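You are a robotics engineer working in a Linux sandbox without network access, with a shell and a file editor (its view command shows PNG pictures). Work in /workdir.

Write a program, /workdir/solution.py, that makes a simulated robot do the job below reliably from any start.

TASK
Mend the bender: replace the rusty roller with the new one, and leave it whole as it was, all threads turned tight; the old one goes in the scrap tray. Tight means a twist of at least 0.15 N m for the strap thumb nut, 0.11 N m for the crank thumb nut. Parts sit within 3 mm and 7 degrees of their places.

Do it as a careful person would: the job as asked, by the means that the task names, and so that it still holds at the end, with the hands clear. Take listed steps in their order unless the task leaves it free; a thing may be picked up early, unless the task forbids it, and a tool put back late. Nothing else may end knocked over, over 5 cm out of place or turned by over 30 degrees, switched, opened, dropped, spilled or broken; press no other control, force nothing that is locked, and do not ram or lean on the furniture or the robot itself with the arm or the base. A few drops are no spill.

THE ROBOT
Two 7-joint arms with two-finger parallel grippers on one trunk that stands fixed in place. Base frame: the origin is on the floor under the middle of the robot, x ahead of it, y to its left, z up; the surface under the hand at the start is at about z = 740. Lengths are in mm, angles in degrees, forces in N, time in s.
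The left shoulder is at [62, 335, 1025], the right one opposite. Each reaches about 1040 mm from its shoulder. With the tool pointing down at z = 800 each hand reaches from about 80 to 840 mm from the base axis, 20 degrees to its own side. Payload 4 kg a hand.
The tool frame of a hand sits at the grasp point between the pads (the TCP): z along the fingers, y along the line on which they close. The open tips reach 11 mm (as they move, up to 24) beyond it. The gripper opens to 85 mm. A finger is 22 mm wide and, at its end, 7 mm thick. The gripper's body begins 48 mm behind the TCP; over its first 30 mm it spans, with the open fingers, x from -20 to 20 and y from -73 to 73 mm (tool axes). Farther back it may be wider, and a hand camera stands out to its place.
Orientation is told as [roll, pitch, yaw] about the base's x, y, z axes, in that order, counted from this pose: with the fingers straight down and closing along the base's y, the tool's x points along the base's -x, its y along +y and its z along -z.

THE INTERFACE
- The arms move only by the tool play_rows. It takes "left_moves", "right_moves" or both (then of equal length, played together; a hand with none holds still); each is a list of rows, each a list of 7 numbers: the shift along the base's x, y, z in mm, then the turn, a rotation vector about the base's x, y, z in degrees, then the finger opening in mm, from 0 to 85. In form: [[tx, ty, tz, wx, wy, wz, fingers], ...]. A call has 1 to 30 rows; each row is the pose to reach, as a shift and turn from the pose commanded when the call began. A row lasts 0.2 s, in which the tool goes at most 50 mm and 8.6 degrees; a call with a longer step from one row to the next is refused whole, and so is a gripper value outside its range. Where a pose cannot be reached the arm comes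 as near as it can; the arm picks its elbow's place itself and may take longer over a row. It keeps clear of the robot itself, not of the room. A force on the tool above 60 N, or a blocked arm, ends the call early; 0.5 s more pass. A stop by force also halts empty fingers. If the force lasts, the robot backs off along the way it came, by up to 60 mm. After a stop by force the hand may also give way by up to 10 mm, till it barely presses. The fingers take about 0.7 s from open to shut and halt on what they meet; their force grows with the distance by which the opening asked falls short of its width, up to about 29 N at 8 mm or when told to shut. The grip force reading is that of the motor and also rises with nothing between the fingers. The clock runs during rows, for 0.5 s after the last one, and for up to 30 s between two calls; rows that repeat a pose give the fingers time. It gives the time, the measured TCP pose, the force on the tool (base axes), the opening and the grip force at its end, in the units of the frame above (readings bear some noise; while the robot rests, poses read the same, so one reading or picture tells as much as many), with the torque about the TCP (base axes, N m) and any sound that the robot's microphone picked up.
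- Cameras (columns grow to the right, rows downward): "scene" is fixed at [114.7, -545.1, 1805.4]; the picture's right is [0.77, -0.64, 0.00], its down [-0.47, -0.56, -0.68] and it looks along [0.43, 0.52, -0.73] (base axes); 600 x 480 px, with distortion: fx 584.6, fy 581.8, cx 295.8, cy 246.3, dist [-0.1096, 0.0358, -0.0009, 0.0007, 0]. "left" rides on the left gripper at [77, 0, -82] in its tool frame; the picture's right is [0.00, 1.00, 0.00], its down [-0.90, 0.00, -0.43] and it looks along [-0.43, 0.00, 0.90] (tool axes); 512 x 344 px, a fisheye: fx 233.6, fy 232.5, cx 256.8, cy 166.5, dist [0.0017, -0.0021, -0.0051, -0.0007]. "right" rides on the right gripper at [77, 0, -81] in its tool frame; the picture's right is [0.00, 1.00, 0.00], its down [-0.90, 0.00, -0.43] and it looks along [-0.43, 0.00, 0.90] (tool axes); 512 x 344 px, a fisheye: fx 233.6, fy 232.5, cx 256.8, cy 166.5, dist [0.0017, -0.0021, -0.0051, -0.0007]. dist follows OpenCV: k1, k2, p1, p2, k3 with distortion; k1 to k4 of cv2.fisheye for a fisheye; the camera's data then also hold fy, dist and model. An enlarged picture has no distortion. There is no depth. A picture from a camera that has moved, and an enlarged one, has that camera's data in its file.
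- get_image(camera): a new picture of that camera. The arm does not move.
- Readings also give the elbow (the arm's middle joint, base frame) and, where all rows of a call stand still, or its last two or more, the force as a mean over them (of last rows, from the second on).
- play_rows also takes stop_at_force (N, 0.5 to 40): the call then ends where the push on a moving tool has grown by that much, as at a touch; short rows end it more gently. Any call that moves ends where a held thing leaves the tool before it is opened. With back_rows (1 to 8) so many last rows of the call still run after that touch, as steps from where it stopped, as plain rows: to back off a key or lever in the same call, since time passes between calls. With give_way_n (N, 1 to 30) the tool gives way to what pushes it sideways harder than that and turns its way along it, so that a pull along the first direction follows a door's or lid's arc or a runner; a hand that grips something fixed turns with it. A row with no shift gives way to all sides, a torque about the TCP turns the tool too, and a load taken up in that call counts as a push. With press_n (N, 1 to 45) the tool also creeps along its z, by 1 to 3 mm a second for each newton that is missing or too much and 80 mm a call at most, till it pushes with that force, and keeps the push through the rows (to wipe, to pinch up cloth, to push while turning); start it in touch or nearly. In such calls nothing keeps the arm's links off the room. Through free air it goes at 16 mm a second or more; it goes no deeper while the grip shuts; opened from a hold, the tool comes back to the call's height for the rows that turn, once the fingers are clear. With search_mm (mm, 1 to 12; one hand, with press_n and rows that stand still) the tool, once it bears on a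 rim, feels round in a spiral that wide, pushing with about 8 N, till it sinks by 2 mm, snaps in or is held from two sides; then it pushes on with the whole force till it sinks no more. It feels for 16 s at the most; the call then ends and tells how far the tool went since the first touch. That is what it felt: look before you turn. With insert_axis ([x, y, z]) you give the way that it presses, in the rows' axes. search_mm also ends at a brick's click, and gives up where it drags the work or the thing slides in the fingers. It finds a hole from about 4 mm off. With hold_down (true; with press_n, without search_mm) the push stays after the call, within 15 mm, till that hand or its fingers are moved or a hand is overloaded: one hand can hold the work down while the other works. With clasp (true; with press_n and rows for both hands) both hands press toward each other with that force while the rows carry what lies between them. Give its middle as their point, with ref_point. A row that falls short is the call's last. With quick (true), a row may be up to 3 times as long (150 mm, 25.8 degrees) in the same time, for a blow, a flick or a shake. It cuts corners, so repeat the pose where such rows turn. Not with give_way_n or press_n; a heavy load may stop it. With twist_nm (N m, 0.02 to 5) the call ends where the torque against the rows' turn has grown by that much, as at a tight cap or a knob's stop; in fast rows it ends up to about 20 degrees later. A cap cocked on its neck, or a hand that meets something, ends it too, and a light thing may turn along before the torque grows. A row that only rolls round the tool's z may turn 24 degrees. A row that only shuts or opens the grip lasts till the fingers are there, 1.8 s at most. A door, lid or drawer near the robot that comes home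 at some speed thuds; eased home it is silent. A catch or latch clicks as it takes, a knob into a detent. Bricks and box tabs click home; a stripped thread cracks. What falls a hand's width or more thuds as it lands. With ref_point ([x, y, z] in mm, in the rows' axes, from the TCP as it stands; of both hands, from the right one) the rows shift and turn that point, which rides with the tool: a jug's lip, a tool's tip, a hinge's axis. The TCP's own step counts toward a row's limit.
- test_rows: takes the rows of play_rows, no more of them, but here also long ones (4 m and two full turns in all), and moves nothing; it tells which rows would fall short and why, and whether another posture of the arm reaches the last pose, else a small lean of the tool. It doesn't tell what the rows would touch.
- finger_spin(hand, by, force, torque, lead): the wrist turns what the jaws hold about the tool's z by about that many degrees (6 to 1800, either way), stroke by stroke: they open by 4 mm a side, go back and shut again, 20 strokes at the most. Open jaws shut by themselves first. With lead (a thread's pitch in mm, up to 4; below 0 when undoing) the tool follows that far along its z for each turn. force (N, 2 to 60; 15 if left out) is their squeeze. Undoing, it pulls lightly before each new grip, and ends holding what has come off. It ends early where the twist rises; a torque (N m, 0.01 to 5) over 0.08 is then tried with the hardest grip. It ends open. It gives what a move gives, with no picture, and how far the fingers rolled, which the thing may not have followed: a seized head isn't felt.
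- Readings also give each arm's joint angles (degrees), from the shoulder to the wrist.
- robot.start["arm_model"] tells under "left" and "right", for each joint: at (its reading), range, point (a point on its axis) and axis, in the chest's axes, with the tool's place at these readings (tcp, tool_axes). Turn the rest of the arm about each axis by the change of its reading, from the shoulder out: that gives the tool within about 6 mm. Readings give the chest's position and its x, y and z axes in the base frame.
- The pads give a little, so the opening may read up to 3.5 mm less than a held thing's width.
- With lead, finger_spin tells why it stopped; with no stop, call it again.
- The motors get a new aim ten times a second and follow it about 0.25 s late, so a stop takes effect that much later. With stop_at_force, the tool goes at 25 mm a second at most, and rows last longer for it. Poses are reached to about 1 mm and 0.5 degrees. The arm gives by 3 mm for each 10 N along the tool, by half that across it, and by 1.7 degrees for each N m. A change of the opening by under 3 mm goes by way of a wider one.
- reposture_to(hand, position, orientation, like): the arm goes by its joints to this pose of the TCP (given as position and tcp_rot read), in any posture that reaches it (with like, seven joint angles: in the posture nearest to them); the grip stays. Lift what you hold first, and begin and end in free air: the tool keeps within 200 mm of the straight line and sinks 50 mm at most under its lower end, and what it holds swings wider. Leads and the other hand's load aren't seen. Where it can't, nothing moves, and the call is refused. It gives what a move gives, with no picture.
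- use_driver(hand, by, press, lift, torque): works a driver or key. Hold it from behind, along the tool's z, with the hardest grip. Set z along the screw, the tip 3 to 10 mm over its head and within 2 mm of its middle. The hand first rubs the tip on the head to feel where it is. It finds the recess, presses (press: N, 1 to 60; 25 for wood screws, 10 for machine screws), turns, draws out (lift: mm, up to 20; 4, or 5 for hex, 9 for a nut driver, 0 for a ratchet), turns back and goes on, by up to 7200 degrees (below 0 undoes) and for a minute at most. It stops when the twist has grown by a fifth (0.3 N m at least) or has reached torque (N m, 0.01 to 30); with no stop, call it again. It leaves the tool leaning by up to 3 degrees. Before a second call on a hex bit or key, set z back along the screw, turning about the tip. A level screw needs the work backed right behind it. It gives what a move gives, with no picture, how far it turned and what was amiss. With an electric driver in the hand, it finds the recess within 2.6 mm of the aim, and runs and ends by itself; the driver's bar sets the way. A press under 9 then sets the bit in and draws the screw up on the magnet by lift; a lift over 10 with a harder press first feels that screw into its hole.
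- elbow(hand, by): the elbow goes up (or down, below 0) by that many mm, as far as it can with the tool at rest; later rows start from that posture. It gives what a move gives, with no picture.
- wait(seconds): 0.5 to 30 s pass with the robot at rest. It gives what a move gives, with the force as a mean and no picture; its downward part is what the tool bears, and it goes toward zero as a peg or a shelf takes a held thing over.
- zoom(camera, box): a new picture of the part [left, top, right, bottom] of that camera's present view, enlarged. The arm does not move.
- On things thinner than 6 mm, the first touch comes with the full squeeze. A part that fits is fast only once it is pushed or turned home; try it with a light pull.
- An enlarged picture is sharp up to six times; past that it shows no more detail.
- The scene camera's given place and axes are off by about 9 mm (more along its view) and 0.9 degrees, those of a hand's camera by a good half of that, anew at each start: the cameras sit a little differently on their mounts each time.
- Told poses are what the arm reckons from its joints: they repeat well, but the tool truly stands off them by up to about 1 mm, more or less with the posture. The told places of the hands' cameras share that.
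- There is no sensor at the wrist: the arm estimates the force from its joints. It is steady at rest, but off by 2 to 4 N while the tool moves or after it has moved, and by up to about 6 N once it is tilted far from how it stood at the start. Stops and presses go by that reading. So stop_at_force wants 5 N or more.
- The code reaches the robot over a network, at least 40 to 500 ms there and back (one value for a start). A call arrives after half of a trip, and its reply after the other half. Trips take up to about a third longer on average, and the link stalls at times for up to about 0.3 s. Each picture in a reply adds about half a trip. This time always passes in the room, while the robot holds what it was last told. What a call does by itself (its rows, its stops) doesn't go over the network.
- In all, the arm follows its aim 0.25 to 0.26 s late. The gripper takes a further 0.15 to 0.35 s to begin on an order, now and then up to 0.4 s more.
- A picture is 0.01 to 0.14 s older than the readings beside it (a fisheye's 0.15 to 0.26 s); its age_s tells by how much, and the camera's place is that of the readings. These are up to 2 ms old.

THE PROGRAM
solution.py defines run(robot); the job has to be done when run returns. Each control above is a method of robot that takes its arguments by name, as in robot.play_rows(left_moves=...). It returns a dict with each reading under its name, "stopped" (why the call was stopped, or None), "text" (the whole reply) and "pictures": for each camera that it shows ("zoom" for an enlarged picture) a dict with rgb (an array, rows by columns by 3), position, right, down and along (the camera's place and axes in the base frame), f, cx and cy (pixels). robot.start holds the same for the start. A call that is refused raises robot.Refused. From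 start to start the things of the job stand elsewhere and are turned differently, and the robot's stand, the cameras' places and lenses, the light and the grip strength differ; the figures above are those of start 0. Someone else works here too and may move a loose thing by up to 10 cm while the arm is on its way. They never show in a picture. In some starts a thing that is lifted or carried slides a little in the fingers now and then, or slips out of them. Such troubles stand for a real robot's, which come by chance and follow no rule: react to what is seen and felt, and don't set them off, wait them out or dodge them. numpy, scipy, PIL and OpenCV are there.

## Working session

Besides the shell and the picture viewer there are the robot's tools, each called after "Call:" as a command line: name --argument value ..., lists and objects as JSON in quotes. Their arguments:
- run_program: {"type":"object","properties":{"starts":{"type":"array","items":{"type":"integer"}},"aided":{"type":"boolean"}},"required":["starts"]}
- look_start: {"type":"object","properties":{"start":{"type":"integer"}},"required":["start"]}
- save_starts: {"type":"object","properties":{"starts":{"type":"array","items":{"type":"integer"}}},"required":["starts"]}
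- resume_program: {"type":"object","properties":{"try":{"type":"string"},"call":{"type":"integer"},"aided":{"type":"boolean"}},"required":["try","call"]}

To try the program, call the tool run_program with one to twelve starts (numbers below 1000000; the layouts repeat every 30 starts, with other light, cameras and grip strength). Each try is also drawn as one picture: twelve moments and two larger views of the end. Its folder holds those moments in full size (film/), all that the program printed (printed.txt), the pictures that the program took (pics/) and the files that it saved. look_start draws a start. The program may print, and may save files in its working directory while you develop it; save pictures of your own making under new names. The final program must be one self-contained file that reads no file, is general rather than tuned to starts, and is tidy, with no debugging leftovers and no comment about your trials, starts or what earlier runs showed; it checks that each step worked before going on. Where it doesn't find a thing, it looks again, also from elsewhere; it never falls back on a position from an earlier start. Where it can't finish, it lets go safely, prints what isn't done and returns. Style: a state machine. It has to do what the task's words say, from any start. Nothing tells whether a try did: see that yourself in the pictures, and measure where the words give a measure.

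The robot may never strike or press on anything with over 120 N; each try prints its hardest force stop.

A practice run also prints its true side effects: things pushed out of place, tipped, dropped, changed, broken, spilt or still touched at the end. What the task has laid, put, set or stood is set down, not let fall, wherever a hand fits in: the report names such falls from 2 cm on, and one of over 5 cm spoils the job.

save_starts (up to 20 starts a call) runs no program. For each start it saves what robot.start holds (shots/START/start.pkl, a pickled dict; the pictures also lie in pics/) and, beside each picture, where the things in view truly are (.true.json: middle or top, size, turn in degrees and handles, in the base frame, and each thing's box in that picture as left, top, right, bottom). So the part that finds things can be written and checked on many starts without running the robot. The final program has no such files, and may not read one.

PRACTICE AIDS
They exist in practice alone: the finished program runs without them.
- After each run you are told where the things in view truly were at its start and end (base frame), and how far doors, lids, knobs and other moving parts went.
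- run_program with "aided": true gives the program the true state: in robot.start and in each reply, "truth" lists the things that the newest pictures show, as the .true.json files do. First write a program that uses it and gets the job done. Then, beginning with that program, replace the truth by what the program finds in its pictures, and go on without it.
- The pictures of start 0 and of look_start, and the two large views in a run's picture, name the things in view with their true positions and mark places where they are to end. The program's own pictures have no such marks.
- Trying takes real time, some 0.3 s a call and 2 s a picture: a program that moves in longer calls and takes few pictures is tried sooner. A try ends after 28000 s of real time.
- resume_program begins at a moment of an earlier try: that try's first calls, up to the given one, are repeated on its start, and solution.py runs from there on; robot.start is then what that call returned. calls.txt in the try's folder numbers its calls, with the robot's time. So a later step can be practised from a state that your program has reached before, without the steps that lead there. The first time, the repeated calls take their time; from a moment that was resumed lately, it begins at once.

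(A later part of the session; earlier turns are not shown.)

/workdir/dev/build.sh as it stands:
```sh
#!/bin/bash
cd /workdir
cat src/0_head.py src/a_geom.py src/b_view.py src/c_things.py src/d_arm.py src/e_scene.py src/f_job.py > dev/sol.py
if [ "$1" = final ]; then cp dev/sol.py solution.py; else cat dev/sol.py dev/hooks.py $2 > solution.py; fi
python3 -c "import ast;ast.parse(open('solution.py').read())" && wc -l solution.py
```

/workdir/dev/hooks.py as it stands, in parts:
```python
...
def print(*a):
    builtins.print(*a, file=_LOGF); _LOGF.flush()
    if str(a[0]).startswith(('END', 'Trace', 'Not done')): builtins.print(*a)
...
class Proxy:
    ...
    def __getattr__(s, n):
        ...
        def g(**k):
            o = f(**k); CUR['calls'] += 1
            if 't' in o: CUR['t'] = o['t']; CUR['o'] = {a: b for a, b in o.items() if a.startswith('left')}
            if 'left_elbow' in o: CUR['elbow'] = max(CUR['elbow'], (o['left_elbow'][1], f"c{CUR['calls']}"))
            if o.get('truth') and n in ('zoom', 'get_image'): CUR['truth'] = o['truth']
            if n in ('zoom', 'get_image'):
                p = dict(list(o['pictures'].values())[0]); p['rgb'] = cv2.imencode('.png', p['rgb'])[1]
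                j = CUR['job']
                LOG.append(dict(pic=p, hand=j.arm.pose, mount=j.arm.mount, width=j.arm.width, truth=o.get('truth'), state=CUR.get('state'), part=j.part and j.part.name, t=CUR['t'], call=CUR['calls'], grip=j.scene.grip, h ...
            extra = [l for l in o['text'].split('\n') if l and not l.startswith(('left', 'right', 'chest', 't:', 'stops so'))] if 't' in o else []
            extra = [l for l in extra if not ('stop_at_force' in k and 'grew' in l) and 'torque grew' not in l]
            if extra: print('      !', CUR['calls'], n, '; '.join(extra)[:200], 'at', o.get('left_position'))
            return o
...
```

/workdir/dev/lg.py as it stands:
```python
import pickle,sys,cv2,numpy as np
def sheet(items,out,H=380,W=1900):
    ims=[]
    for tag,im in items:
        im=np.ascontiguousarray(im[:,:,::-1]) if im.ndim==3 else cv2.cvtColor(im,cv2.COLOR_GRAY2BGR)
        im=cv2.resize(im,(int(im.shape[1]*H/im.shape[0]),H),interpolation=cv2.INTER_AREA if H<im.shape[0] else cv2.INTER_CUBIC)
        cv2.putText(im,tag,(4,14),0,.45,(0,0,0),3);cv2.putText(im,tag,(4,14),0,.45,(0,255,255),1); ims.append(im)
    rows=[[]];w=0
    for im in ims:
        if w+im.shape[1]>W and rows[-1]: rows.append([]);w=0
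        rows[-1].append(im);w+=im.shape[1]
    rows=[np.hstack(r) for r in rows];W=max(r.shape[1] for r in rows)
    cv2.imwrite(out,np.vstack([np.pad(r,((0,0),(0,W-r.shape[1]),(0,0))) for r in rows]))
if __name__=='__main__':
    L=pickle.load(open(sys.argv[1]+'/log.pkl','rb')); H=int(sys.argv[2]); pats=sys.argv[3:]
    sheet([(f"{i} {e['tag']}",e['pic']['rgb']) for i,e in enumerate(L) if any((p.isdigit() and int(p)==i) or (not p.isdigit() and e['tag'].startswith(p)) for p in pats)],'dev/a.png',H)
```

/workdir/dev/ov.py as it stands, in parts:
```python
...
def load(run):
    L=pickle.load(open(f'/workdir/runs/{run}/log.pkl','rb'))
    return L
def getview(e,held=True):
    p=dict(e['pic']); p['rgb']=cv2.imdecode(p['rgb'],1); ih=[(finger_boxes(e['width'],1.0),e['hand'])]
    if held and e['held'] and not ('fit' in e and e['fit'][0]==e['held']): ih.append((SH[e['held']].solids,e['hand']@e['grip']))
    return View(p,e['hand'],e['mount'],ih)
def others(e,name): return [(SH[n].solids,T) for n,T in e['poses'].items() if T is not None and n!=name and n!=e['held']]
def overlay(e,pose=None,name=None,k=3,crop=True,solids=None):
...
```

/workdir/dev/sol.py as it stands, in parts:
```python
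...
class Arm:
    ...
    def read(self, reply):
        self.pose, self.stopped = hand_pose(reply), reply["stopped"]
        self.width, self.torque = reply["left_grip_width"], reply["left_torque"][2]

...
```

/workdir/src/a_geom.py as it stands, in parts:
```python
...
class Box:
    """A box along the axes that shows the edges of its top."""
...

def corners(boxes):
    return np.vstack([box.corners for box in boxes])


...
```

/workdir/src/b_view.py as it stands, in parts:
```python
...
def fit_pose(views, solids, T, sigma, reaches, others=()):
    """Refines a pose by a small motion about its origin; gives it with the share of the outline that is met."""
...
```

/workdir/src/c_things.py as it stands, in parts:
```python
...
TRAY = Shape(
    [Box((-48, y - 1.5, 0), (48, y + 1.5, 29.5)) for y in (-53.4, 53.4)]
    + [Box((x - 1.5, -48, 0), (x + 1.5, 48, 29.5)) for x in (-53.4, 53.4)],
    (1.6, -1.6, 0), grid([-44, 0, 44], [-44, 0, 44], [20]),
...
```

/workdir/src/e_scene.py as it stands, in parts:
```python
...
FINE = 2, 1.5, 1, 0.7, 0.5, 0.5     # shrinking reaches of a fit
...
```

Call:
run_program --starts '[0,2,3,6,7,11,13,15,18,21,24,26]' --aided true

```text
start 0: the program ran to its end; ended at 633 s after 400 calls; force stops 0; side effects: none; picture: runs/014_start0/film.png
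truly, at the start (base frame, mm): guide roller middle [563.0, 190.0, 780.0], turned -90.0 degrees; guide roller middle [563.0, 130.0, 780.0], turned -90.0 degrees; new roller middle [698.0, 292.0, 766.0], turned 3.0 degrees; top strap middle [596.0, 160.0, 798.0], turned -90.0 degrees; bender crank middle [566.0, 160.0, 843.0], turned 180.0 degrees; strap thumb nut middle [596.0, 218.0, 809.0], turned -90.0 degrees; strap thumb nut middle [596.0, 102.0, 809.0], turned -90.0 degrees; crank thumb nut middle [596.0, 160.0, 846.0], turned -90.0 degrees; rusty roller middle [596.0, 160.0, 798.0], turned -90.0 degrees; tray top [610.0, -60.0, 744.0], turned -123.0 degrees; scrap tray middle [610.0, -60.0, 755.0], turned -123.0 degrees; leaflet middle [860.0, 287.0, 873.0], turned -95.0 degrees
truly, at the end (base frame, mm): guide roller middle [563.0, 190.0, 780.0], turned -90.0 degrees; guide roller middle [563.0, 130.0, 780.0], turned -90.0 degrees; new roller middle [698.0, 292.0, 766.0], turned 3.0 degrees; top strap middle [596.0, 160.0, 798.0], turned -90.0 degrees; bender crank middle [566.0, 160.0, 843.0], turned 180.0 degrees; strap thumb nut middle [596.0, 218.0, 809.0], turned -90.0 degrees; strap thumb nut middle [596.0, 102.0, 809.0], turned -90.0 degrees; crank thumb nut middle [596.0, 160.0, 846.0], turned -90.0 degrees; rusty roller middle [596.0, 160.0, 798.0], turned -90.0 degrees; tray top [610.0, -60.0, 744.0], turned -123.0 degrees; scrap tray middle [610.0, -60.0, 755.0], turned -123.0 degrees; ukulele neck block middle [738.0, -240.0, 766.0], turned -90.0 degrees; bridge plate middle [818.0, -240.0, 751.0], turned -90.0 degrees; bridge plate rest middle [818.0, -240.0, 744.0], turned -90.0 degrees; ukulele end block middle [898.0, -240.0, 769.0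], turned -90.0 degrees
Not done: rusty roller, new roller, top strap, right strap thumb nut, left strap thumb nut, crank, crank thumb nut.
END t 633.2 calls 400 mishaps 7 elbow (375.2, 'c249') cpu 119

start 2: the program ran to its end; ended at 988 s after 468 calls; force stops 0; side effects: none; picture: runs/014_start2/film.png
truly, at the start (base frame, mm): guide roller middle [563.0, 140.0, 780.0], turned -90.0 degrees; guide roller middle [563.0, 80.0, 780.0], turned -90.0 degrees; new roller middle [721.0, 333.0, 766.0], turned -163.0 degrees; top strap middle [596.0, 110.0, 798.0], turned -90.0 degrees; bender crank middle [566.0, 110.0, 843.0], turned 180.0 degrees; strap thumb nut middle [596.0, 168.0, 809.0], turned -90.0 degrees; strap thumb nut middle [596.0, 52.0, 809.0], turned -90.0 degrees; crank thumb nut middle [596.0, 110.0, 846.0], turned -90.0 degrees; rusty roller middle [596.0, 110.0, 798.0], turned -90.0 degrees; tray top [634.0, -142.0, 744.0], turned -79.0 degrees
truly, at the end (base frame, mm): guide roller middle [563.0, 140.0, 780.0], turned -90.0 degrees; guide roller middle [563.0, 80.0, 780.0], turned -90.0 degrees; new roller middle [721.0, 333.0, 766.0], turned -163.0 degrees; top strap middle [551.0, 306.0, 744.0], turned 180.0 degrees; bender crank middle [446.0, 85.0, 759.0], turned -120.0 degrees; strap thumb nut middle [461.0, 186.0, 747.0], turned 163.0 degrees; strap thumb nut middle [461.0, -10.0, 747.0], turned 163.0 degrees; crank thumb nut middle [520.0, -55.0, 747.0], turned 143.0 degrees; rusty roller middle [587.0, -102.0, 796.0], turned -109.0 degrees; tray top [634.0, -142.0, 744.0], turned -79.0 degrees; scrap tray middle [634.0, -142.0, 755.0], turned -79.0 degrees; ukulele neck block middle [738.0,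 -290.0, 766.0], turned -90.0 degrees; bridge plate middle [818.0, -290.0, 751.0], turned -90.0 degrees; leaflet middle [891.0, 80.0, 873.0], turned -86.0 degrees; bridge plate rest middle [818.0, -290.0, 744.0], turned -90.0 degrees; ukulele end block middle [898.0, -290.0, 769.0], turned -90.0 degrees
Not done: rusty roller, new roller, top strap, right strap thumb nut, left strap thumb nut, crank, crank thumb nut.
END t 988.3 calls 468 mishaps 11 elbow (415.2, 'c177') cpu 54

start 3: the program ran to its end; ended at 551 s after 372 calls; force stops 0; side effects: none; picture: runs/014_start3/film.png
truly, at the start (base frame, mm): guide roller middle [513.0, 190.0, 780.0], turned -90.0 degrees; guide roller middle [513.0, 130.0, 780.0], turned -90.0 degrees; new roller middle [407.0, 132.0, 766.0], turned 27.0 degrees; top strap middle [546.0, 160.0, 798.0], turned -90.0 degrees; bender crank middle [516.0, 160.0, 843.0], turned 180.0 degrees; strap thumb nut middle [546.0, 218.0, 809.0], turned -90.0 degrees; strap thumb nut middle [546.0, 102.0, 809.0], turned -90.0 degrees; crank thumb nut middle [546.0, 160.0, 846.0], turned -90.0 degrees; rusty roller middle [546.0, 160.0, 798.0], turned -90.0 degrees; tray top [643.0, -79.0, 744.0], turned -93.0 degrees; scrap tray middle [643.0, -79.0, 755.0], turned -93.0 degrees; ukulele neck block middle [688.0, -240.0, 766.0], turned -90.0 degrees
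truly, at the end (base frame, mm): guide roller middle [513.0, 190.0, 780.0], turned -90.0 degrees; guide roller middle [513.0, 130.0, 780.0], turned -90.0 degrees; new roller middle [407.0, 132.0, 766.0], turned 27.0 degrees; top strap middle [546.0, 160.0, 798.0], turned -90.0 degrees; bender crank middle [516.0, 160.0, 843.0], turned 180.0 degrees; strap thumb nut middle [546.0, 218.0, 809.0], turned -90.0 degrees; strap thumb nut middle [546.0, 102.0, 809.0], turned -90.0 degrees; crank thumb nut middle [546.0, 160.0, 846.0], turned -90.0 degrees; rusty roller middle [546.0, 160.0, 798.0], turned -90.0 degrees; tray top [643.0, -79.0, 744.0], turned -93.0 degrees; scrap tray middle [643.0, -79.0, 755.0], turned -93.0 degrees; ukulele neck block middle [688.0, -240.0, 766.0], turned -90.0 degrees; bridge plate middle [768.0, -240.0, 751.0], turned -90.0 degrees; bridge plate rest middle [768.0, -240.0, 744.0], turned -90.0 degrees; ukulele end block middle [848.0, -240.0, 769.0], turned -90.0 degrees; leaflet middle [876.0, 234.0, 873.0], turned -73.0 degrees
Not done: rusty roller, new roller, top strap, right strap thumb nut, left strap thumb nut, crank, crank thumb nut.
END t 550.8 calls 372 mishaps 7 elbow (371.1, 'c283') cpu 110

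start 6: the program ran to its end; ended at 851 s after 444 calls; force stops 0; side effects: none; picture: runs/014_start6/film.png
truly, at the start (base frame, mm): guide roller middle [564.0, 140.0, 780.0], turned -90.0 degrees; guide roller middle [564.0, 80.0, 780.0], turned -90.0 degrees; new roller middle [642.0, 265.0, 766.0], turned 95.0 degrees; top strap middle [596.0, 110.0, 798.0], turned -90.0 degrees; bender crank middle [566.0, 110.0, 843.0], turned 180.0 degrees; strap thumb nut middle [596.0, 168.0, 809.0], turned -90.0 degrees; strap thumb nut middle [596.0, 52.0, 809.0], turned -90.0 degrees; crank thumb nut middle [596.0, 110.0, 846.0], turned -90.0 degrees; rusty roller middle [596.0, 110.0, 798.0], turned -90.0 degrees; tray top [654.0, -130.0, 744.0], turned -107.0 degrees; scrap tray middle [654.0, -130.0, 755.0], turned -107.0 degrees; leaflet middle [841.0, 227.0, 873.0], turned -101.0 degrees
truly, at the end (base frame, mm): guide roller middle [564.0, 140.0, 780.0], turned -90.0 degrees; guide roller middle [564.0, 80.0, 780.0], turned -90.0 degrees; new roller middle [642.0, 265.0, 766.0], turned 95.0 degrees; top strap middle [446.0, 49.0, 744.0], turned -90.0 degrees; bender crank middle [521.0, 291.0, 759.0], turned -180.0 degrees; strap thumb nut middle [462.0, 185.0, 747.0], turned 164.0 degrees; strap thumb nut middle [460.0, -85.0, 747.0], turned -158.0 degrees; crank thumb nut middle [536.0, -71.0, 748.0], turned 144.0 degrees; rusty roller middle [556.0, -74.0, 760.0], turned -100.0 degrees; tray top [654.0, -130.0, 744.0], turned -107.0 degrees; scrap tray middle [654.0, -130.0, 755.0], turned -107.0 degrees; ukulele neck block middle [738.0, -290.0, 766.0], turned -90.0 degrees; bridge plate middle [818.0, -290.0, 751.0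], turned -90.0 degrees; bridge plate rest middle [818.0, -290.0, 744.0], turned -90.0 degrees; ukulele end block middle [898.0, -290.0, 769.0], turned -90.0 degrees; leaflet middle [841.0, 227.0, 873.0], turned -101.0 degrees
Not done: rusty roller, new roller, top strap, right strap thumb nut, left strap thumb nut, crank, crank thumb nut.
END t 851.3 calls 444 mishaps 11 elbow (404.2, 'c153') cpu 64

start 7: the program ran to its end; ended at 460 s after 355 calls; force stops 0; side effects: none; picture: runs/014_start7/film.png
truly, at the start (base frame, mm): guide roller middle [564.0, 190.0, 780.0], turned -90.0 degrees; guide roller middle [564.0, 130.0, 780.0], turned -90.0 degrees; new roller middle [618.0, 424.0, 766.0], turned 56.0 degrees; top strap middle [596.0, 160.0, 798.0], turned -90.0 degrees; bender crank middle [566.0, 160.0, 843.0], turned 180.0 degrees; strap thumb nut middle [596.0, 218.0, 809.0], turned -90.0 degrees; strap thumb nut middle [596.0, 102.0, 809.0], turned -90.0 degrees; crank thumb nut middle [596.0, 160.0, 846.0], turned -90.0 degrees; rusty roller middle [596.0, 160.0, 798.0], turned -90.0 degrees; tray top [680.0, -84.0, 744.0], turned -80.0 degrees; scrap tray middle [680.0, -84.0, 755.0], turned -80.0 degrees
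truly, at the end (base frame, mm): guide roller middle [564.0, 190.0, 780.0], turned -90.0 degrees; guide roller middle [564.0, 130.0, 780.0], turned -90.0 degrees; new roller middle [618.0, 424.0, 766.0], turned 56.0 degrees; top strap middle [596.0, 160.0, 798.0], turned -90.0 degrees; bender crank middle [566.0, 160.0, 843.0], turned 180.0 degrees; strap thumb nut middle [596.0, 218.0, 809.0], turned -90.0 degrees; strap thumb nut middle [596.0, 102.0, 809.0], turned -90.0 degrees; crank thumb nut middle [596.0, 160.0, 846.0], turned -90.0 degrees; rusty roller middle [596.0, 160.0, 798.0], turned -90.0 degrees; tray top [680.0, -84.0, 744.0], turned -80.0 degrees; scrap tray middle [680.0, -84.0, 755.0], turned -80.0 degrees
Not done: rusty roller, new roller, top strap, right strap thumb nut, left strap thumb nut, crank, crank thumb nut.
END t 460.0 calls 355 mishaps 7 elbow (368.0, 'c320') cpu 106

start 11: the program ran to its end; ended at 777 s after 385 calls; force stops 0; side effects: none; picture: runs/014_start11/film.png
truly, at the start (base frame, mm): guide roller middle [614.0, 140.0, 780.0], turned -90.0 degrees; guide roller middle [614.0, 80.0, 780.0], turned -90.0 degrees; new roller middle [797.0, 86.0, 766.0], turned -113.0 degrees; top strap middle [646.0, 110.0, 798.0], turned -90.0 degrees; bender crank middle [616.0, 110.0, 843.0], turned 180.0 degrees; strap thumb nut middle [646.0, 168.0, 809.0], turned -90.0 degrees; strap thumb nut middle [646.0, 52.0, 809.0], turned -90.0 degrees; crank thumb nut middle [646.0, 110.0, 846.0], turned -90.0 degrees; rusty roller middle [646.0, 110.0, 798.0], turned -90.0 degrees; tray top [725.0, -78.0, 744.0], turned -88.0 degrees; scrap tray middle [725.0, -78.0, 755.0], turned -88.0 degrees
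truly, at the end (base frame, mm): guide roller middle [614.0, 140.0, 780.0], turned -90.0 degrees; guide roller middle [614.0, 80.0, 780.0], turned -90.0 degrees; new roller middle [797.0, 86.0, 766.0], turned -113.0 degrees; top strap middle [617.0, 275.0, 744.0], turned 180.0 degrees; bender crank middle [497.0, 100.0, 759.0], turned -120.0 degrees; strap thumb nut middle [511.0, 200.0, 747.0], turned 168.0 degrees; strap thumb nut middle [526.0, -25.0, 747.0], turned -147.0 degrees; crank thumb nut middle [587.0, -70.0, 747.0], turned 157.0 degrees; rusty roller middle [724.0, -42.0, 758.0], turned -78.0 degrees; tray top [725.0, -78.0, 744.0], turned -89.0 degrees; scrap tray middle [725.0, -78.0, 755.0], turned -89.0 degrees; ukulele neck block middle [788.0, -290.0, 766.0], turned -90.0 degrees; bridge plate middle [868.0, -290.0, 751.0], turned -90.0 degrees; leaflet middle [1030.0, 42.0, 873.0], turned -91.0 degrees; bridge plate rest middle [868.0, -290.0, 744.0], turned -90.0 degrees; ukulele end block middle [948.0, -290.0, 769.0], turned -90.0 degrees
Not done: rusty roller, new roller, top strap, right strap thumb nut, left strap thumb nut, crank, crank thumb nut.
END t 776.8 calls 385 mishaps 10 elbow (392.0, 'c100') cpu 40

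start 13: the program ran to its end; ended at 766 s after 466 calls; force stops 0; side effects: none; picture: runs/014_start13/film.png
truly, at the start (base frame, mm): guide roller middle [514.0, 140.0, 780.0], turned -90.0 degrees; guide roller middle [514.0, 80.0, 780.0], turned -90.0 degrees; new roller middle [644.0, 44.0, 766.0], turned -77.0 degrees; top strap middle [546.0, 110.0, 798.0], turned -90.0 degrees; bender crank middle [516.0, 110.0, 843.0], turned 180.0 degrees; strap thumb nut middle [546.0, 168.0, 809.0], turned -90.0 degrees; strap thumb nut middle [546.0, 52.0, 809.0], turned -90.0 degrees; crank thumb nut middle [546.0, 110.0, 846.0], turned -90.0 degrees; rusty roller middle [546.0, 110.0, 798.0], turned -90.0 degrees; tray top [651.0, -108.0, 744.0], turned -89.0 degrees; scrap tray middle [651.0, -108.0, 755.0], turned -89.0 degrees
truly, at the end (base frame, mm): guide roller middle [514.0, 140.0, 780.0], turned -90.0 degrees; guide roller middle [514.0, 80.0, 780.0], turned -90.0 degrees; new roller middle [644.0, 44.0, 766.0], turned -77.0 degrees; top strap middle [546.0, 110.0, 798.0], turned -90.0 degrees; bender crank middle [411.0, -66.0, 759.0], turned -120.0 degrees; strap thumb nut middle [410.0, 21.0, 747.0], turned 142.0 degrees; strap thumb nut middle [546.0, 52.0, 809.0], turned -90.0 degrees; crank thumb nut middle [500.0, -69.0, 747.0], turned 141.0 degrees; rusty roller middle [546.0, 110.0, 798.0], turned -90.0 degrees; tray top [651.0, -108.0, 744.0], turned -89.0 degrees; scrap tray middle [651.0, -108.0, 755.0], turned -89.0 degrees
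Not done: rusty roller, new roller, top strap, right strap thumb nut, left strap thumb nut, crank, crank thumb nut.
END t 765.6 calls 466 mishaps 7 elbow (424.1, 'c203') cpu 115

start 15: the program ran to its end; ended at 963 s after 559 calls; force stops 0; side effects: none; picture: runs/014_start15/film.png
truly, at the start (base frame, mm): guide roller middle [513.0, 140.0, 780.0], turned -90.0 degrees; guide roller middle [513.0, 80.0, 780.0], turned -90.0 degrees; new roller middle [531.0, -77.0, 766.0], turned -145.0 degrees; top strap middle [546.0, 110.0, 798.0], turned -90.0 degrees; bender crank middle [516.0, 110.0, 843.0], turned 180.0 degrees; strap thumb nut middle [546.0, 168.0, 809.0], turned -90.0 degrees; strap thumb nut middle [546.0, 52.0, 809.0], turned -90.0 degrees; crank thumb nut middle [546.0, 110.0, 846.0], turned -90.0 degrees; rusty roller middle [546.0, 110.0, 798.0], turned -90.0 degrees; tray top [640.0, -61.0, 744.0], turned -88.0 degrees; scrap tray middle [640.0, -61.0, 755.0], turned -88.0 degrees; ukulele neck block middle [688.0, -290.0, 766.0], turned -90.0 degrees; leaflet middle [839.0, 228.0, 873.0], turned -98.0 degrees
truly, at the end (base frame, mm): guide roller middle [513.0, 140.0, 780.0], turned -90.0 degrees; guide roller middle [513.0, 80.0, 780.0], turned -90.0 degrees; new roller middle [531.0, -77.0, 766.0], turned -145.0 degrees; top strap middle [501.0, 306.0, 744.0], turned -180.0 degrees; bender crank middle [396.0, 98.0, 759.0], turned -120.0 degrees; strap thumb nut middle [411.0, 201.0, 747.0], turned 162.0 degrees; strap thumb nut middle [427.0, 35.0, 747.0], turned -150.0 degrees; crank thumb nut middle [441.0, -55.0, 747.0], turned 138.0 degrees; rusty roller middle [611.0, -40.0, 770.0], turned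 158.0 degrees; tray top [640.0, -61.0, 744.0], turned -88.0 degrees; scrap tray middle [640.0, -61.0, 755.0], turned -88.0 degrees; ukulele neck block middle [688.0, -290.0, 766.0], turned -90.0 degrees; bridge plate middle [768.0, -290.0, 751.0], turned -90.0 degrees; leaflet middle [839.0, 228.0, 873.0], turned -98.0 degrees; bridge plate rest middle [768.0, -290.0, 744.0], turned -90.0 degrees; ukulele end block middle [848.0, -290.0, 769.0], turned -90.0 degrees
Not done: rusty roller, new roller, top strap, right strap thumb nut, left strap thumb nut, crank, crank thumb nut.
END t 962.6 calls 559 mishaps 13 elbow (429.8, 'c271') cpu 88

start 18: the program ran to its end; ended at 564 s after 400 calls; force stops 0; side effects: none; picture: runs/014_start18/film.png
truly, at the start (base frame, mm): guide roller middle [613.0, 140.0, 780.0], turned -90.0 degrees; guide roller middle [613.0, 80.0, 780.0], turned -90.0 degrees; new roller middle [716.0, 113.0, 766.0], turned -10.0 degrees; top strap middle [646.0, 110.0, 798.0], turned -90.0 degrees; bender crank middle [616.0, 110.0, 843.0], turned 180.0 degrees; strap thumb nut middle [646.0, 168.0, 809.0], turned -90.0 degrees; strap thumb nut middle [646.0, 52.0, 809.0], turned -90.0 degrees; crank thumb nut middle [646.0, 110.0, 846.0], turned -90.0 degrees; rusty roller middle [646.0, 110.0, 798.0], turned -90.0 degrees; tray top [727.0, -97.0, 744.0], turned -89.0 degrees
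truly, at the end (base frame, mm): guide roller middle [613.0, 140.0, 780.0], turned -90.0 degrees; guide roller middle [613.0, 80.0, 780.0], turned -90.0 degrees; new roller middle [716.0, 113.0, 766.0], turned -10.0 degrees; top strap middle [646.0, 110.0, 798.0], turned -90.0 degrees; bender crank middle [616.0, 110.0, 843.0], turned 180.0 degrees; strap thumb nut middle [646.0, 168.0, 809.0], turned -90.0 degrees; strap thumb nut middle [646.0, 52.0, 809.0], turned -90.0 degrees; crank thumb nut middle [646.0, 110.0, 846.0], turned -90.0 degrees; rusty roller middle [646.0, 110.0, 798.0], turned -90.0 degrees; tray top [727.0, -97.0, 744.0], turned -89.0 degrees; scrap tray middle [727.0, -97.0, 755.0], turned -89.0 degrees; ukulele neck block middle [788.0, -290.0, 766.0], turned -90.0 degrees; leaflet middle [908.0, 232.0, 873.0], turned -75.0 degrees; bridge plate middle [868.0, -290.0, 751.0], turned -90.0 degrees; bridge plate rest middle [868.0, -290.0, 744.0], turned -90.0 degrees; ukulele end block middle [948.0, -290.0, 769.0], turned -90.0 degrees
Not done: rusty roller, new roller, top strap, right strap thumb nut, left strap thumb nut, crank, crank thumb nut.
END t 564.0 calls 400 mishaps 7 elbow (351.0, 'c158') cpu 114

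start 21: the program ran to its end; ended at 1190 s after 681 calls; force stops 0; side effects: none; picture: runs/014_start21/film.png
truly, at the start (base frame, mm): guide roller middle [614.0, 190.0, 780.0], turned -90.0 degrees; guide roller middle [614.0, 130.0, 780.0], turned -90.0 degrees; new roller middle [563.0, 350.0, 766.0], turned 165.0 degrees; top strap middle [646.0, 160.0, 798.0], turned -90.0 degrees; bender crank middle [616.0, 160.0, 843.0], turned 180.0 degrees; strap thumb nut middle [646.0, 218.0, 809.0], turned -90.0 degrees; strap thumb nut middle [646.0, 102.0, 809.0], turned -90.0 degrees; crank thumb nut middle [646.0, 160.0, 846.0], turned -90.0 degrees; rusty roller middle [646.0, 160.0, 798.0], turned -90.0 degrees; tray top [662.0, -27.0, 744.0], turned -96.0 degrees; scrap tray middle [662.0, -27.0, 755.0], turned -96.0 degrees
truly, at the end (base frame, mm): guide roller middle [614.0, 190.0, 780.0], turned -90.0 degrees; guide roller middle [614.0, 130.0, 780.0], turned -90.0 degrees; new roller middle [563.0, 350.0, 766.0], turned 165.0 degrees; top strap middle [496.0, 100.0, 744.0], turned -90.0 degrees; bender crank middle [530.0, -20.0, 759.0], turned -150.0 degrees; strap thumb nut middle [646.0, 325.0, 747.0], turned -177.0 degrees; strap thumb nut middle [632.0, 400.0, 747.0], turned -169.0 degrees; crank thumb nut middle [511.0, 235.0, 747.0], turned 171.0 degrees; rusty roller middle [631.0, -8.0, 770.0], turned -100.0 degrees; tray top [663.0, -27.0, 744.0], turned -96.0 degrees; scrap tray middle [663.0, -27.0, 755.0], turned -96.0 degrees; ukulele neck block middle [788.0, -240.0, 766.0], turned -90.0 degrees; bridge plate middle [868.0, -240.0, 751.0], turned -90.0 degrees; bridge plate rest middle [868.0, -240.0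, 744.0], turned -90.0 degrees; leaflet middle [922.0, 292.0, 873.0], turned -85.0 degrees
Not done: rusty roller, new roller, top strap, right strap thumb nut, left strap thumb nut, crank, crank thumb nut.
END t 1189.7 calls 681 mishaps 15 elbow (425.0, 'c387') cpu 128

start 24: the program ran to its end; ended at 1320 s after 546 calls; force stops 0; side effects: none; picture: runs/014_start24/film.png
truly, at the start (base frame, mm): guide roller middle [614.0, 240.0, 780.0], turned -90.0 degrees; guide roller middle [614.0, 180.0, 780.0], turned -90.0 degrees; new roller middle [820.0, 198.0, 766.0], turned 112.0 degrees; top strap middle [646.0, 210.0, 798.0], turned -90.0 degrees; bender crank middle [616.0, 210.0, 843.0], turned 180.0 degrees; strap thumb nut middle [646.0, 268.0, 809.0], turned -90.0 degrees; strap thumb nut middle [646.0, 152.0, 809.0], turned -90.0 degrees; crank thumb nut middle [646.0, 210.0, 846.0], turned -90.0 degrees; rusty roller middle [646.0, 210.0, 798.0], turned -90.0 degrees; tray top [723.0, 37.0, 744.0], turned -58.0 degrees; scrap tray middle [723.0, 37.0, 755.0], turned -58.0 degrees; ukulele neck block middle [788.0, -190.0, 766.0], turned -90.0 degrees
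truly, at the end (base frame, mm): guide roller middle [614.0, 240.0, 780.0], turned -90.0 degrees; guide roller middle [614.0, 180.0, 780.0], turned -90.0 degrees; new roller middle [646.0, 210.0, 798.0], turned 100.0 degrees; top strap middle [647.0, 211.0, 798.0], turned -90.0 degrees; bender crank middle [616.0, 210.0, 844.0], turned 179.0 degrees; strap thumb nut middle [646.0, 268.0, 809.0], turned -85.0 degrees; strap thumb nut middle [646.0, 152.0, 809.0], turned -95.0 degrees; crank thumb nut middle [646.0, 210.0, 846.0], turned -7.0 degrees; rusty roller middle [710.0, 44.0, 770.0], turned -121.0 degrees; tray top [723.0, 37.0, 744.0], turned -58.0 degrees; scrap tray middle [723.0, 37.0, 755.0], turned -58.0 degrees; leaflet middle [969.0, 234.0, 873.0], turned -89.0 degrees
END t 1319.8 calls 546 mishaps 2 elbow (459.0, 'c100') cpu 36

start 26: the program ran to its end; ended at 415 s after 300 calls; force stops 0; side effects: none; picture: runs/014_start26/film.png
truly, at the start (base frame, mm): guide roller middle [513.0, 140.0, 780.0], turned -90.0 degrees; guide roller middle [513.0, 80.0, 780.0], turned -90.0 degrees; new roller middle [446.0, -101.0, 766.0], turned -116.0 degrees; top strap middle [546.0, 110.0, 798.0], turned -90.0 degrees; bender crank middle [516.0, 110.0, 843.0], turned 180.0 degrees; strap thumb nut middle [546.0, 168.0, 809.0], turned -90.0 degrees; strap thumb nut middle [546.0, 52.0, 809.0], turned -90.0 degrees; crank thumb nut middle [546.0, 110.0, 846.0], turned -90.0 degrees; rusty roller middle [546.0, 110.0, 798.0], turned -90.0 degrees; tray top [726.0, -66.0, 744.0], turned -100.0 degrees; leaflet middle [785.0, 228.0, 873.0], turned -89.0 degrees; ukulele neck block middle [688.0, -290.0, 766.0], turned -90.0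 degrees; scrap tray middle [726.0, -66.0, 755.0], turned -100.0 degrees
truly, at the end (base frame, mm): guide roller middle [513.0, 140.0, 780.0], turned -90.0 degrees; guide roller middle [513.0, 80.0, 780.0], turned -90.0 degrees; new roller middle [446.0, -101.0, 766.0], turned -116.0 degrees; top strap middle [546.0, 110.0, 798.0], turned -90.0 degrees; bender crank middle [516.0, 110.0, 843.0], turned 180.0 degrees; strap thumb nut middle [546.0, 168.0, 809.0], turned -90.0 degrees; strap thumb nut middle [546.0, 52.0, 809.0], turned -90.0 degrees; crank thumb nut middle [546.0, 110.0, 846.0], turned -90.0 degrees; rusty roller middle [546.0, 110.0, 798.0], turned -90.0 degrees; tray top [726.0, -66.0, 744.0], turned -100.0 degrees; scrap tray middle [726.0, -66.0, 755.0], turned -100.0 degrees; leaflet middle [785.0, 228.0, 873.0], turned -89.0 degrees; ukulele neck block middle [688.0, -290.0, 766.0], turned -90.0 degrees; bridge plate middle [768.0, -290.0, 751.0], turned -90.0 degrees; bridge plate rest middle [768.0, -290.0, 744.0], turned -90.0 degrees; ukulele end block middle [848.0, -290.0, 769.0], turned -90.0 degrees
Not done: rusty roller, new roller, top strap, right strap thumb nut, left strap thumb nut, crank, crank thumb nut.
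END t 414.5 calls 300 mishaps 7 elbow (407.9, 'c1') cpu 80
```

```bash
cd /workdir; for s in 0 2 3 6 7 11 13 15 18 21 24 26; do echo "== $s"; grep -h 'Mishap\|!' runs/014_start$s/log.txt | cut -c1-150 | uniq -c | head -7; done; head -24 runs/014_start0/log.txt | cut -c1-160
```

```text
== 0
      7 Mishap: the scrap tray is not to be seen.
== 2
      1 Mishap: the scrap tray is not to be seen.
      1       ! 132 play_rows stopped in row 5 (left hand): the force on the tool changed by as much as was asked; the commanded pose now lies on the row's li
      1       ! 151 play_rows stopped in row 4 (left hand): the force on the tool changed by as much as was asked; the commanded pose now lies on the row's li
      1       ! 186 play_rows stopped in row 5 (left hand): the force on the tool changed by as much as was asked; the commanded pose now lies on the row's li
      1       ! 221 play_rows stopped in row 5 (left hand): the force on the tool changed by as much as was asked; the commanded pose now lies on the row's li
      1       ! 240 play_rows stopped in row 5 (left hand): the force on the tool changed by as much as was asked; the commanded pose now lies on the row's li
      1       ! 262 play_rows stopped in row 5 (left hand): the force on the tool changed by as much as was asked; the commanded pose now lies on the row's li
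== 3
      7 Mishap: the scrap tray is not to be seen.
== 6
      1 Mishap: the scrap tray is not to be seen.
      1       ! 116 play_rows stopped in row 5 (left hand): the force on the tool changed by as much as was asked; the commanded pose now lies on the row's li
      1       ! 135 play_rows stopped in row 4 (left hand): the force on the tool changed by as much as was asked; the commanded pose now lies on the row's li
      1       ! 170 play_rows stopped in row 5 (left hand): the force on the tool changed by as much as was asked; the commanded pose now lies on the row's li
      1       ! 205 play_rows stopped in row 5 (left hand): the force on the tool changed by as much as was asked; the commanded pose now lies on the row's li
      1       ! 224 play_rows stopped in row 5 (left hand): the force on the tool changed by as much as was asked; the commanded pose now lies on the row's li
      1 Mishap: the scrap tray is not where it was.
== 7
      7 Mishap: the scrap tray is not to be seen.
== 11
      1       ! 57 play_rows stopped in row 5 (left hand): the force on the tool changed by as much as was asked; the commanded pose now lies on the row's lin
      1       ! 76 play_rows stopped in row 4 (left hand): the force on the tool changed by as much as was asked; the commanded pose now lies on the row's lin
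      1       ! 111 play_rows stopped in row 5 (left hand): the force on the tool changed by as much as was asked; the commanded pose now lies on the row's li
      1       ! 146 play_rows stopped in row 5 (left hand): the force on the tool changed by as much as was asked; the commanded pose now lies on the row's li
      1       ! 165 play_rows stopped in row 5 (left hand): the force on the tool changed by as much as was asked; the commanded pose now lies on the row's li
      1 Mishap: the scrap tray is not where it was.
      1       ! 187 play_rows stopped in row 5 (left hand): the force on the tool changed by as much as was asked; the commanded pose now lies on the row's li
== 13
      1       ! 69 play_rows stopped in row 5 (left hand): the force on the tool changed by as much as was asked; the commanded pose now lies on the row's lin
      1       ! 108 play_rows stopped in row 4 (left hand): the force on the tool changed by as much as was asked; the commanded pose now lies on the row's li
      1 Mishap: the scrap tray is not to be seen.
      1       ! 212 play_rows stopped in row 5 (left hand): the force on the tool changed by as much as was asked; the commanded pose now lies on the row's li
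      6 Mishap: the scrap tray is not to be seen.
== 15
      3 Mishap: the scrap tray is not to be seen.
      1       ! 230 play_rows stopped in row 5 (left hand): the force on the tool changed by as much as was asked; the commanded pose now lies on the row's li
      1       ! 249 play_rows stopped in row 4 (left hand): the force on the tool changed by as much as was asked; the commanded pose now lies on the row's li
      1       ! 284 play_rows stopped in row 5 (left hand): the force on the tool changed by as much as was asked; the commanded pose now lies on the row's li
      1       ! 319 play_rows stopped in row 5 (left hand): the force on the tool changed by as much as was asked; the commanded pose now lies on the row's li
      1       ! 338 play_rows stopped in row 5 (left hand): the force on the tool changed by as much as was asked; the commanded pose now lies on the row's li
      1 Mishap: the scrap tray is not where it was.
== 18
      7 Mishap: the scrap tray is not to be seen.
== 21
      5 Mishap: the scrap tray is not to be seen.
      1       ! 352 play_rows stopped in row 5 (left hand): the force on the tool changed by as much as was asked; the commanded pose now lies on the row's li
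      1       ! 371 play_rows stopped in row 4 (left hand): the force on the tool changed by as much as was asked; the commanded pose now lies on the row's li
      1       ! 406 play_rows stopped in row 5 (left hand): the force on the tool changed by as much as was asked; the commanded pose now lies on the row's li
      1       ! 441 play_rows stopped in row 5 (left hand): the force on the tool changed by as much as was asked; the commanded pose now lies on the row's li
      1       ! 460 play_rows stopped in row 5 (left hand): the force on the tool changed by as much as was asked; the commanded pose now lies on the row's li
      1 Mishap: the scrap tray is not where it was.
== 24
      1       ! 57 play_rows stopped in row 5 (left hand): the force on the tool changed by as much as was asked; the commanded pose now lies on the row's lin
      1       ! 76 play_rows stopped in row 4 (left hand): the force on the tool changed by as much as was asked; the commanded pose now lies on the row's lin
      1       ! 111 play_rows stopped in row 5 (left hand): the force on the tool changed by as much as was asked; the commanded pose now lies on the row's li
      1       ! 146 play_rows stopped in row 5 (left hand): the force on the tool changed by as much as was asked; the commanded pose now lies on the row's li
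      1       ! 165 play_rows stopped in row 5 (left hand): the force on the tool changed by as much as was asked; the commanded pose now lies on the row's li
      1       ! 187 play_rows stopped in row 5 (left hand): the force on the tool changed by as much as was asked; the commanded pose now lies on the row's li
      1       ! 214 play_rows stopped in row 18 (left hand): the force on the tool changed by as much as was asked; the commanded pose now lies on the row's l
== 26
      7 Mishap: the scrap tray is not to be seen.
0s c0 begin bender
3s c1 find_bender bender
    likely#0 [(0.72, '[602.0,164.0,740.0]', 0), (0.38, '[536.0,164.0,740.0]', 0), (0.36, '[566.0,164.0,740.0]', 0)]
13s c4 calibrate bender
    see#4 crank met 0.78 at [595.5,160.5,824.0] yaw -179.7 tilt 0 err [0.0,0.4,1.0] dyaw 0.3 tilt 1
    bender [595.5,160.5,740.0] 0.54 mount [-72.1,0.4,77.5] err [-0.3,0.5,-0.5] tilt 0
31s c13 survey bender
    search scrap tray
    likely#6 [(0.82, '[610.0,-56.0,740.0]', 0), (0.64, '[612.0,-56.0,740.0]', 0), (0.46, '[620.0,-52.0,740.0]', 0)]
    see#7 scrap tray met 0.51 at [609.5,-60.0,740.0] yaw 57.4 tilt 0 err [-0.5,-0.0,-0.2] dyaw 0.4 tilt 0
    see#8 scrap tray met 0.50 at [609.6,-59.8,740.0] yaw 57.4 tilt 0 err [-0.4,0.2,-0.2] dyaw 0.4 tilt 0
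    see#9 scrap tray met 0.47 at [609.5,-59.8,740.0] yaw 57.4 tilt 0 err [-0.5,0.2,-0.2] dyaw 0.4 tilt 0
    likely#10 [(0.81, '[613.0,-58.0,740.0]', 0), (0.78, '[614.0,-62.0,740.0]', 0), (0.54, '[623.0,-36.0,740.0]', 0)]
    see#11 scrap tray met 0.48 at [609.1,-60.2,740.0] yaw 57.3 tilt 0 err [-0.9,-0.2,-0.2] dyaw 0.3 tilt 0
    see#12 scrap tray met 0.50 at [609.5,-60.1,740.0] yaw 57.3 tilt 0 err [-0.5,-0.1,-0.2] dyaw 0.3 tilt 0
    see#13 scrap tray met 0.39 at [614.7,-51.9,740.0] yaw 57.4 tilt 0 err [4.7,8.1,-0.2] dyaw 0.4 tilt 0
    likely#14 [(0.81, '[610.0,-60.0,740.0]', 0), (0.56, '[614.0,-60.0,740.0]', 0), (0.52, '[612.0,-56.0,740.0]', 0)]
    see#15 scrap tray met 0.50 at [609.6,-59.8,740.0] yaw 57.4 tilt 0 err [-0.4,0.2,-0.2] dyaw 0.4 tilt 0
    see#16 scrap tray met 0.49 at [609.3,-60.2,740.0] yaw 57.4 tilt 0 err [-0.7,-0.2,-0.2] dyaw 0.4 tilt 0
    see#17 scrap tray met 0.49 at [609.2,-60.0,740.0] yaw 57.4 tilt 0 err [-0.8,0.0,-0.2] dyaw 0.4 tilt 0
    likely#18 [(0.8, '[614.0,-59.0,740.0]', 0), (0.68, '[614.0,-57.0,740.0]', 0), (0.54, '[608.0,-57.0,740.0]', 0)]
    see#19 scrap tray met 0.51 at [609.5,-59.8,740.0] yaw 57.4 tilt 0 err [-0.5,0.2,-0.2] dyaw 0.4 tilt 0
    see#20 scrap tray met 0.46 at [609.3,-59.5,740.0] yaw 57.4 tilt 0 err [-0.7,0.5,-0.2] dyaw 0.4 tilt 0
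    see#21 scrap tray met 0.51 at [609.4,-59.6,740.0] yaw 57.4 tilt 0 err [-0.6,0.4,-0.2] dyaw 0.4 tilt 0
```

```bash
cd /workdir/dev; sed -i "s/and 'grew' in l/and 'as much as was asked' in l/" hooks.py; python3 - <<'EOF'
exec(open('ov.py').read().split("if __name__")[0])
ims=[]
for s in (0,3,18,26):
    L=load(f'014_start{s}'); e=[e for e in L if 'fit' in e and e['fit'][0]=='scrap tray'][0]
    ims.append((f"{s} {e['fit'][3]:.2f}",overlay(e,k=2)))
sheet(ims,'/workdir/dev/a.png',450)
EOF
```

```text
(no output)
```

View /workdir/dev/a.png

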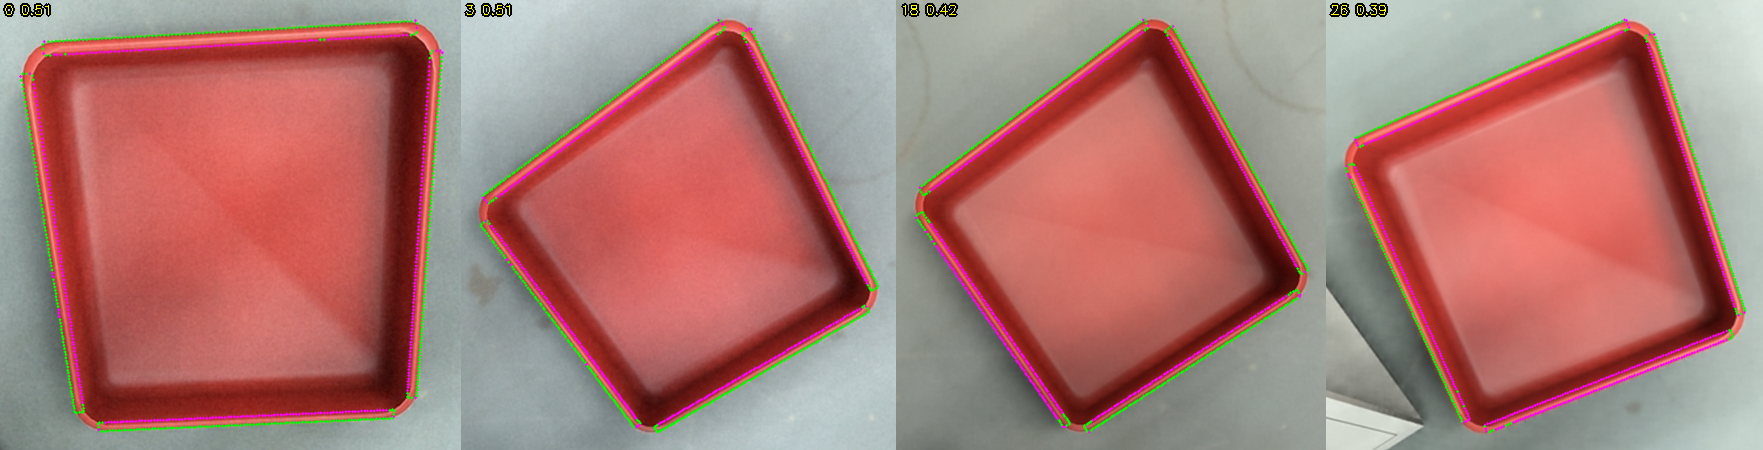

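```bash
cd /workdir; python3 - <<'EOF'
def sub(path, a, b):
    s=open(path).read(); assert s.count(a)>=1, (path,a); open(path,'w').write(s.replace(a,b))
sub('src/a_geom.py','''def corners(boxes):''','''class Wall(Box):
    """A box that shows only the outer edge of its top."""

    def edges(self, eye, spacing):
        return [max(super().edges(eye, spacing), key=lambda edge: np.abs(edge[0][:, :2]).max(1).mean())]


def corners(boxes):''')
sub('src/c_things.py','[Box((-48, y - 1.5, 0)','[Wall((-48, y - 1.5, 0)')
sub('src/c_things.py','[Box((x - 1.5, -48, 0)','[Wall((x - 1.5, -48, 0)')
EOF
dev/build.sh; cd dev; python3 - <<'EOF'
exec(open('ov.py').read().split("if __name__")[0])
E=[]
for s in (0,2,3,6,7,11,13,15,18,21,24,26):
    L=load(f'014_start{s}'); es=[e for e in L if 'fit' in e and e['fit'][0]=='scrap tray']
    E+= [(s,es[0])]+[(s,e) for e in es if e['held']][:2]
print(len(E))
def tray(h,z,l=46): return [Wall((-l,y-1.5,0),(l,y+1.5,z)) for y in (-h+1.5,h-1.5)]+[Wall((x-1.5,-l,0),(x+1.5,l,z)) for x in (-h+1.5,h-1.5)]
V=[getview(e) for s,e in E]
for h,z in ((54.9,29.5),(55.3,29),(55.3,28),(55.7,28.5),(55.7,27.5),(55,28.5),(56,27)):
    r=[fit_pose([v],tray(h,z),e['fit'][2],[4,4,0,0,0,4],FINE,others(e,'scrap tray'))[1] for v,(s,e) in zip(V,E)]
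    print(h,z,np.round(np.quantile(r,[0,.1,.25,.5,.9]),2))
EOF
```

```text
1441 solution.py
24
54.9 29.5 [0.54 0.71 0.78 0.91 0.99]
55.3 29 [0.49 0.52 0.55 0.65 0.87]
55.3 28 [0.58 0.71 0.78 0.91 0.99]
55.7 28.5 [0.48 0.49 0.5  0.54 0.72]
55.7 27.5 [0.49 0.52 0.54 0.7  0.9 ]
55 28.5 [0.54 0.72 0.77 0.94 0.98]
56 27 [0.49 0.49 0.5  0.55 0.85]
```

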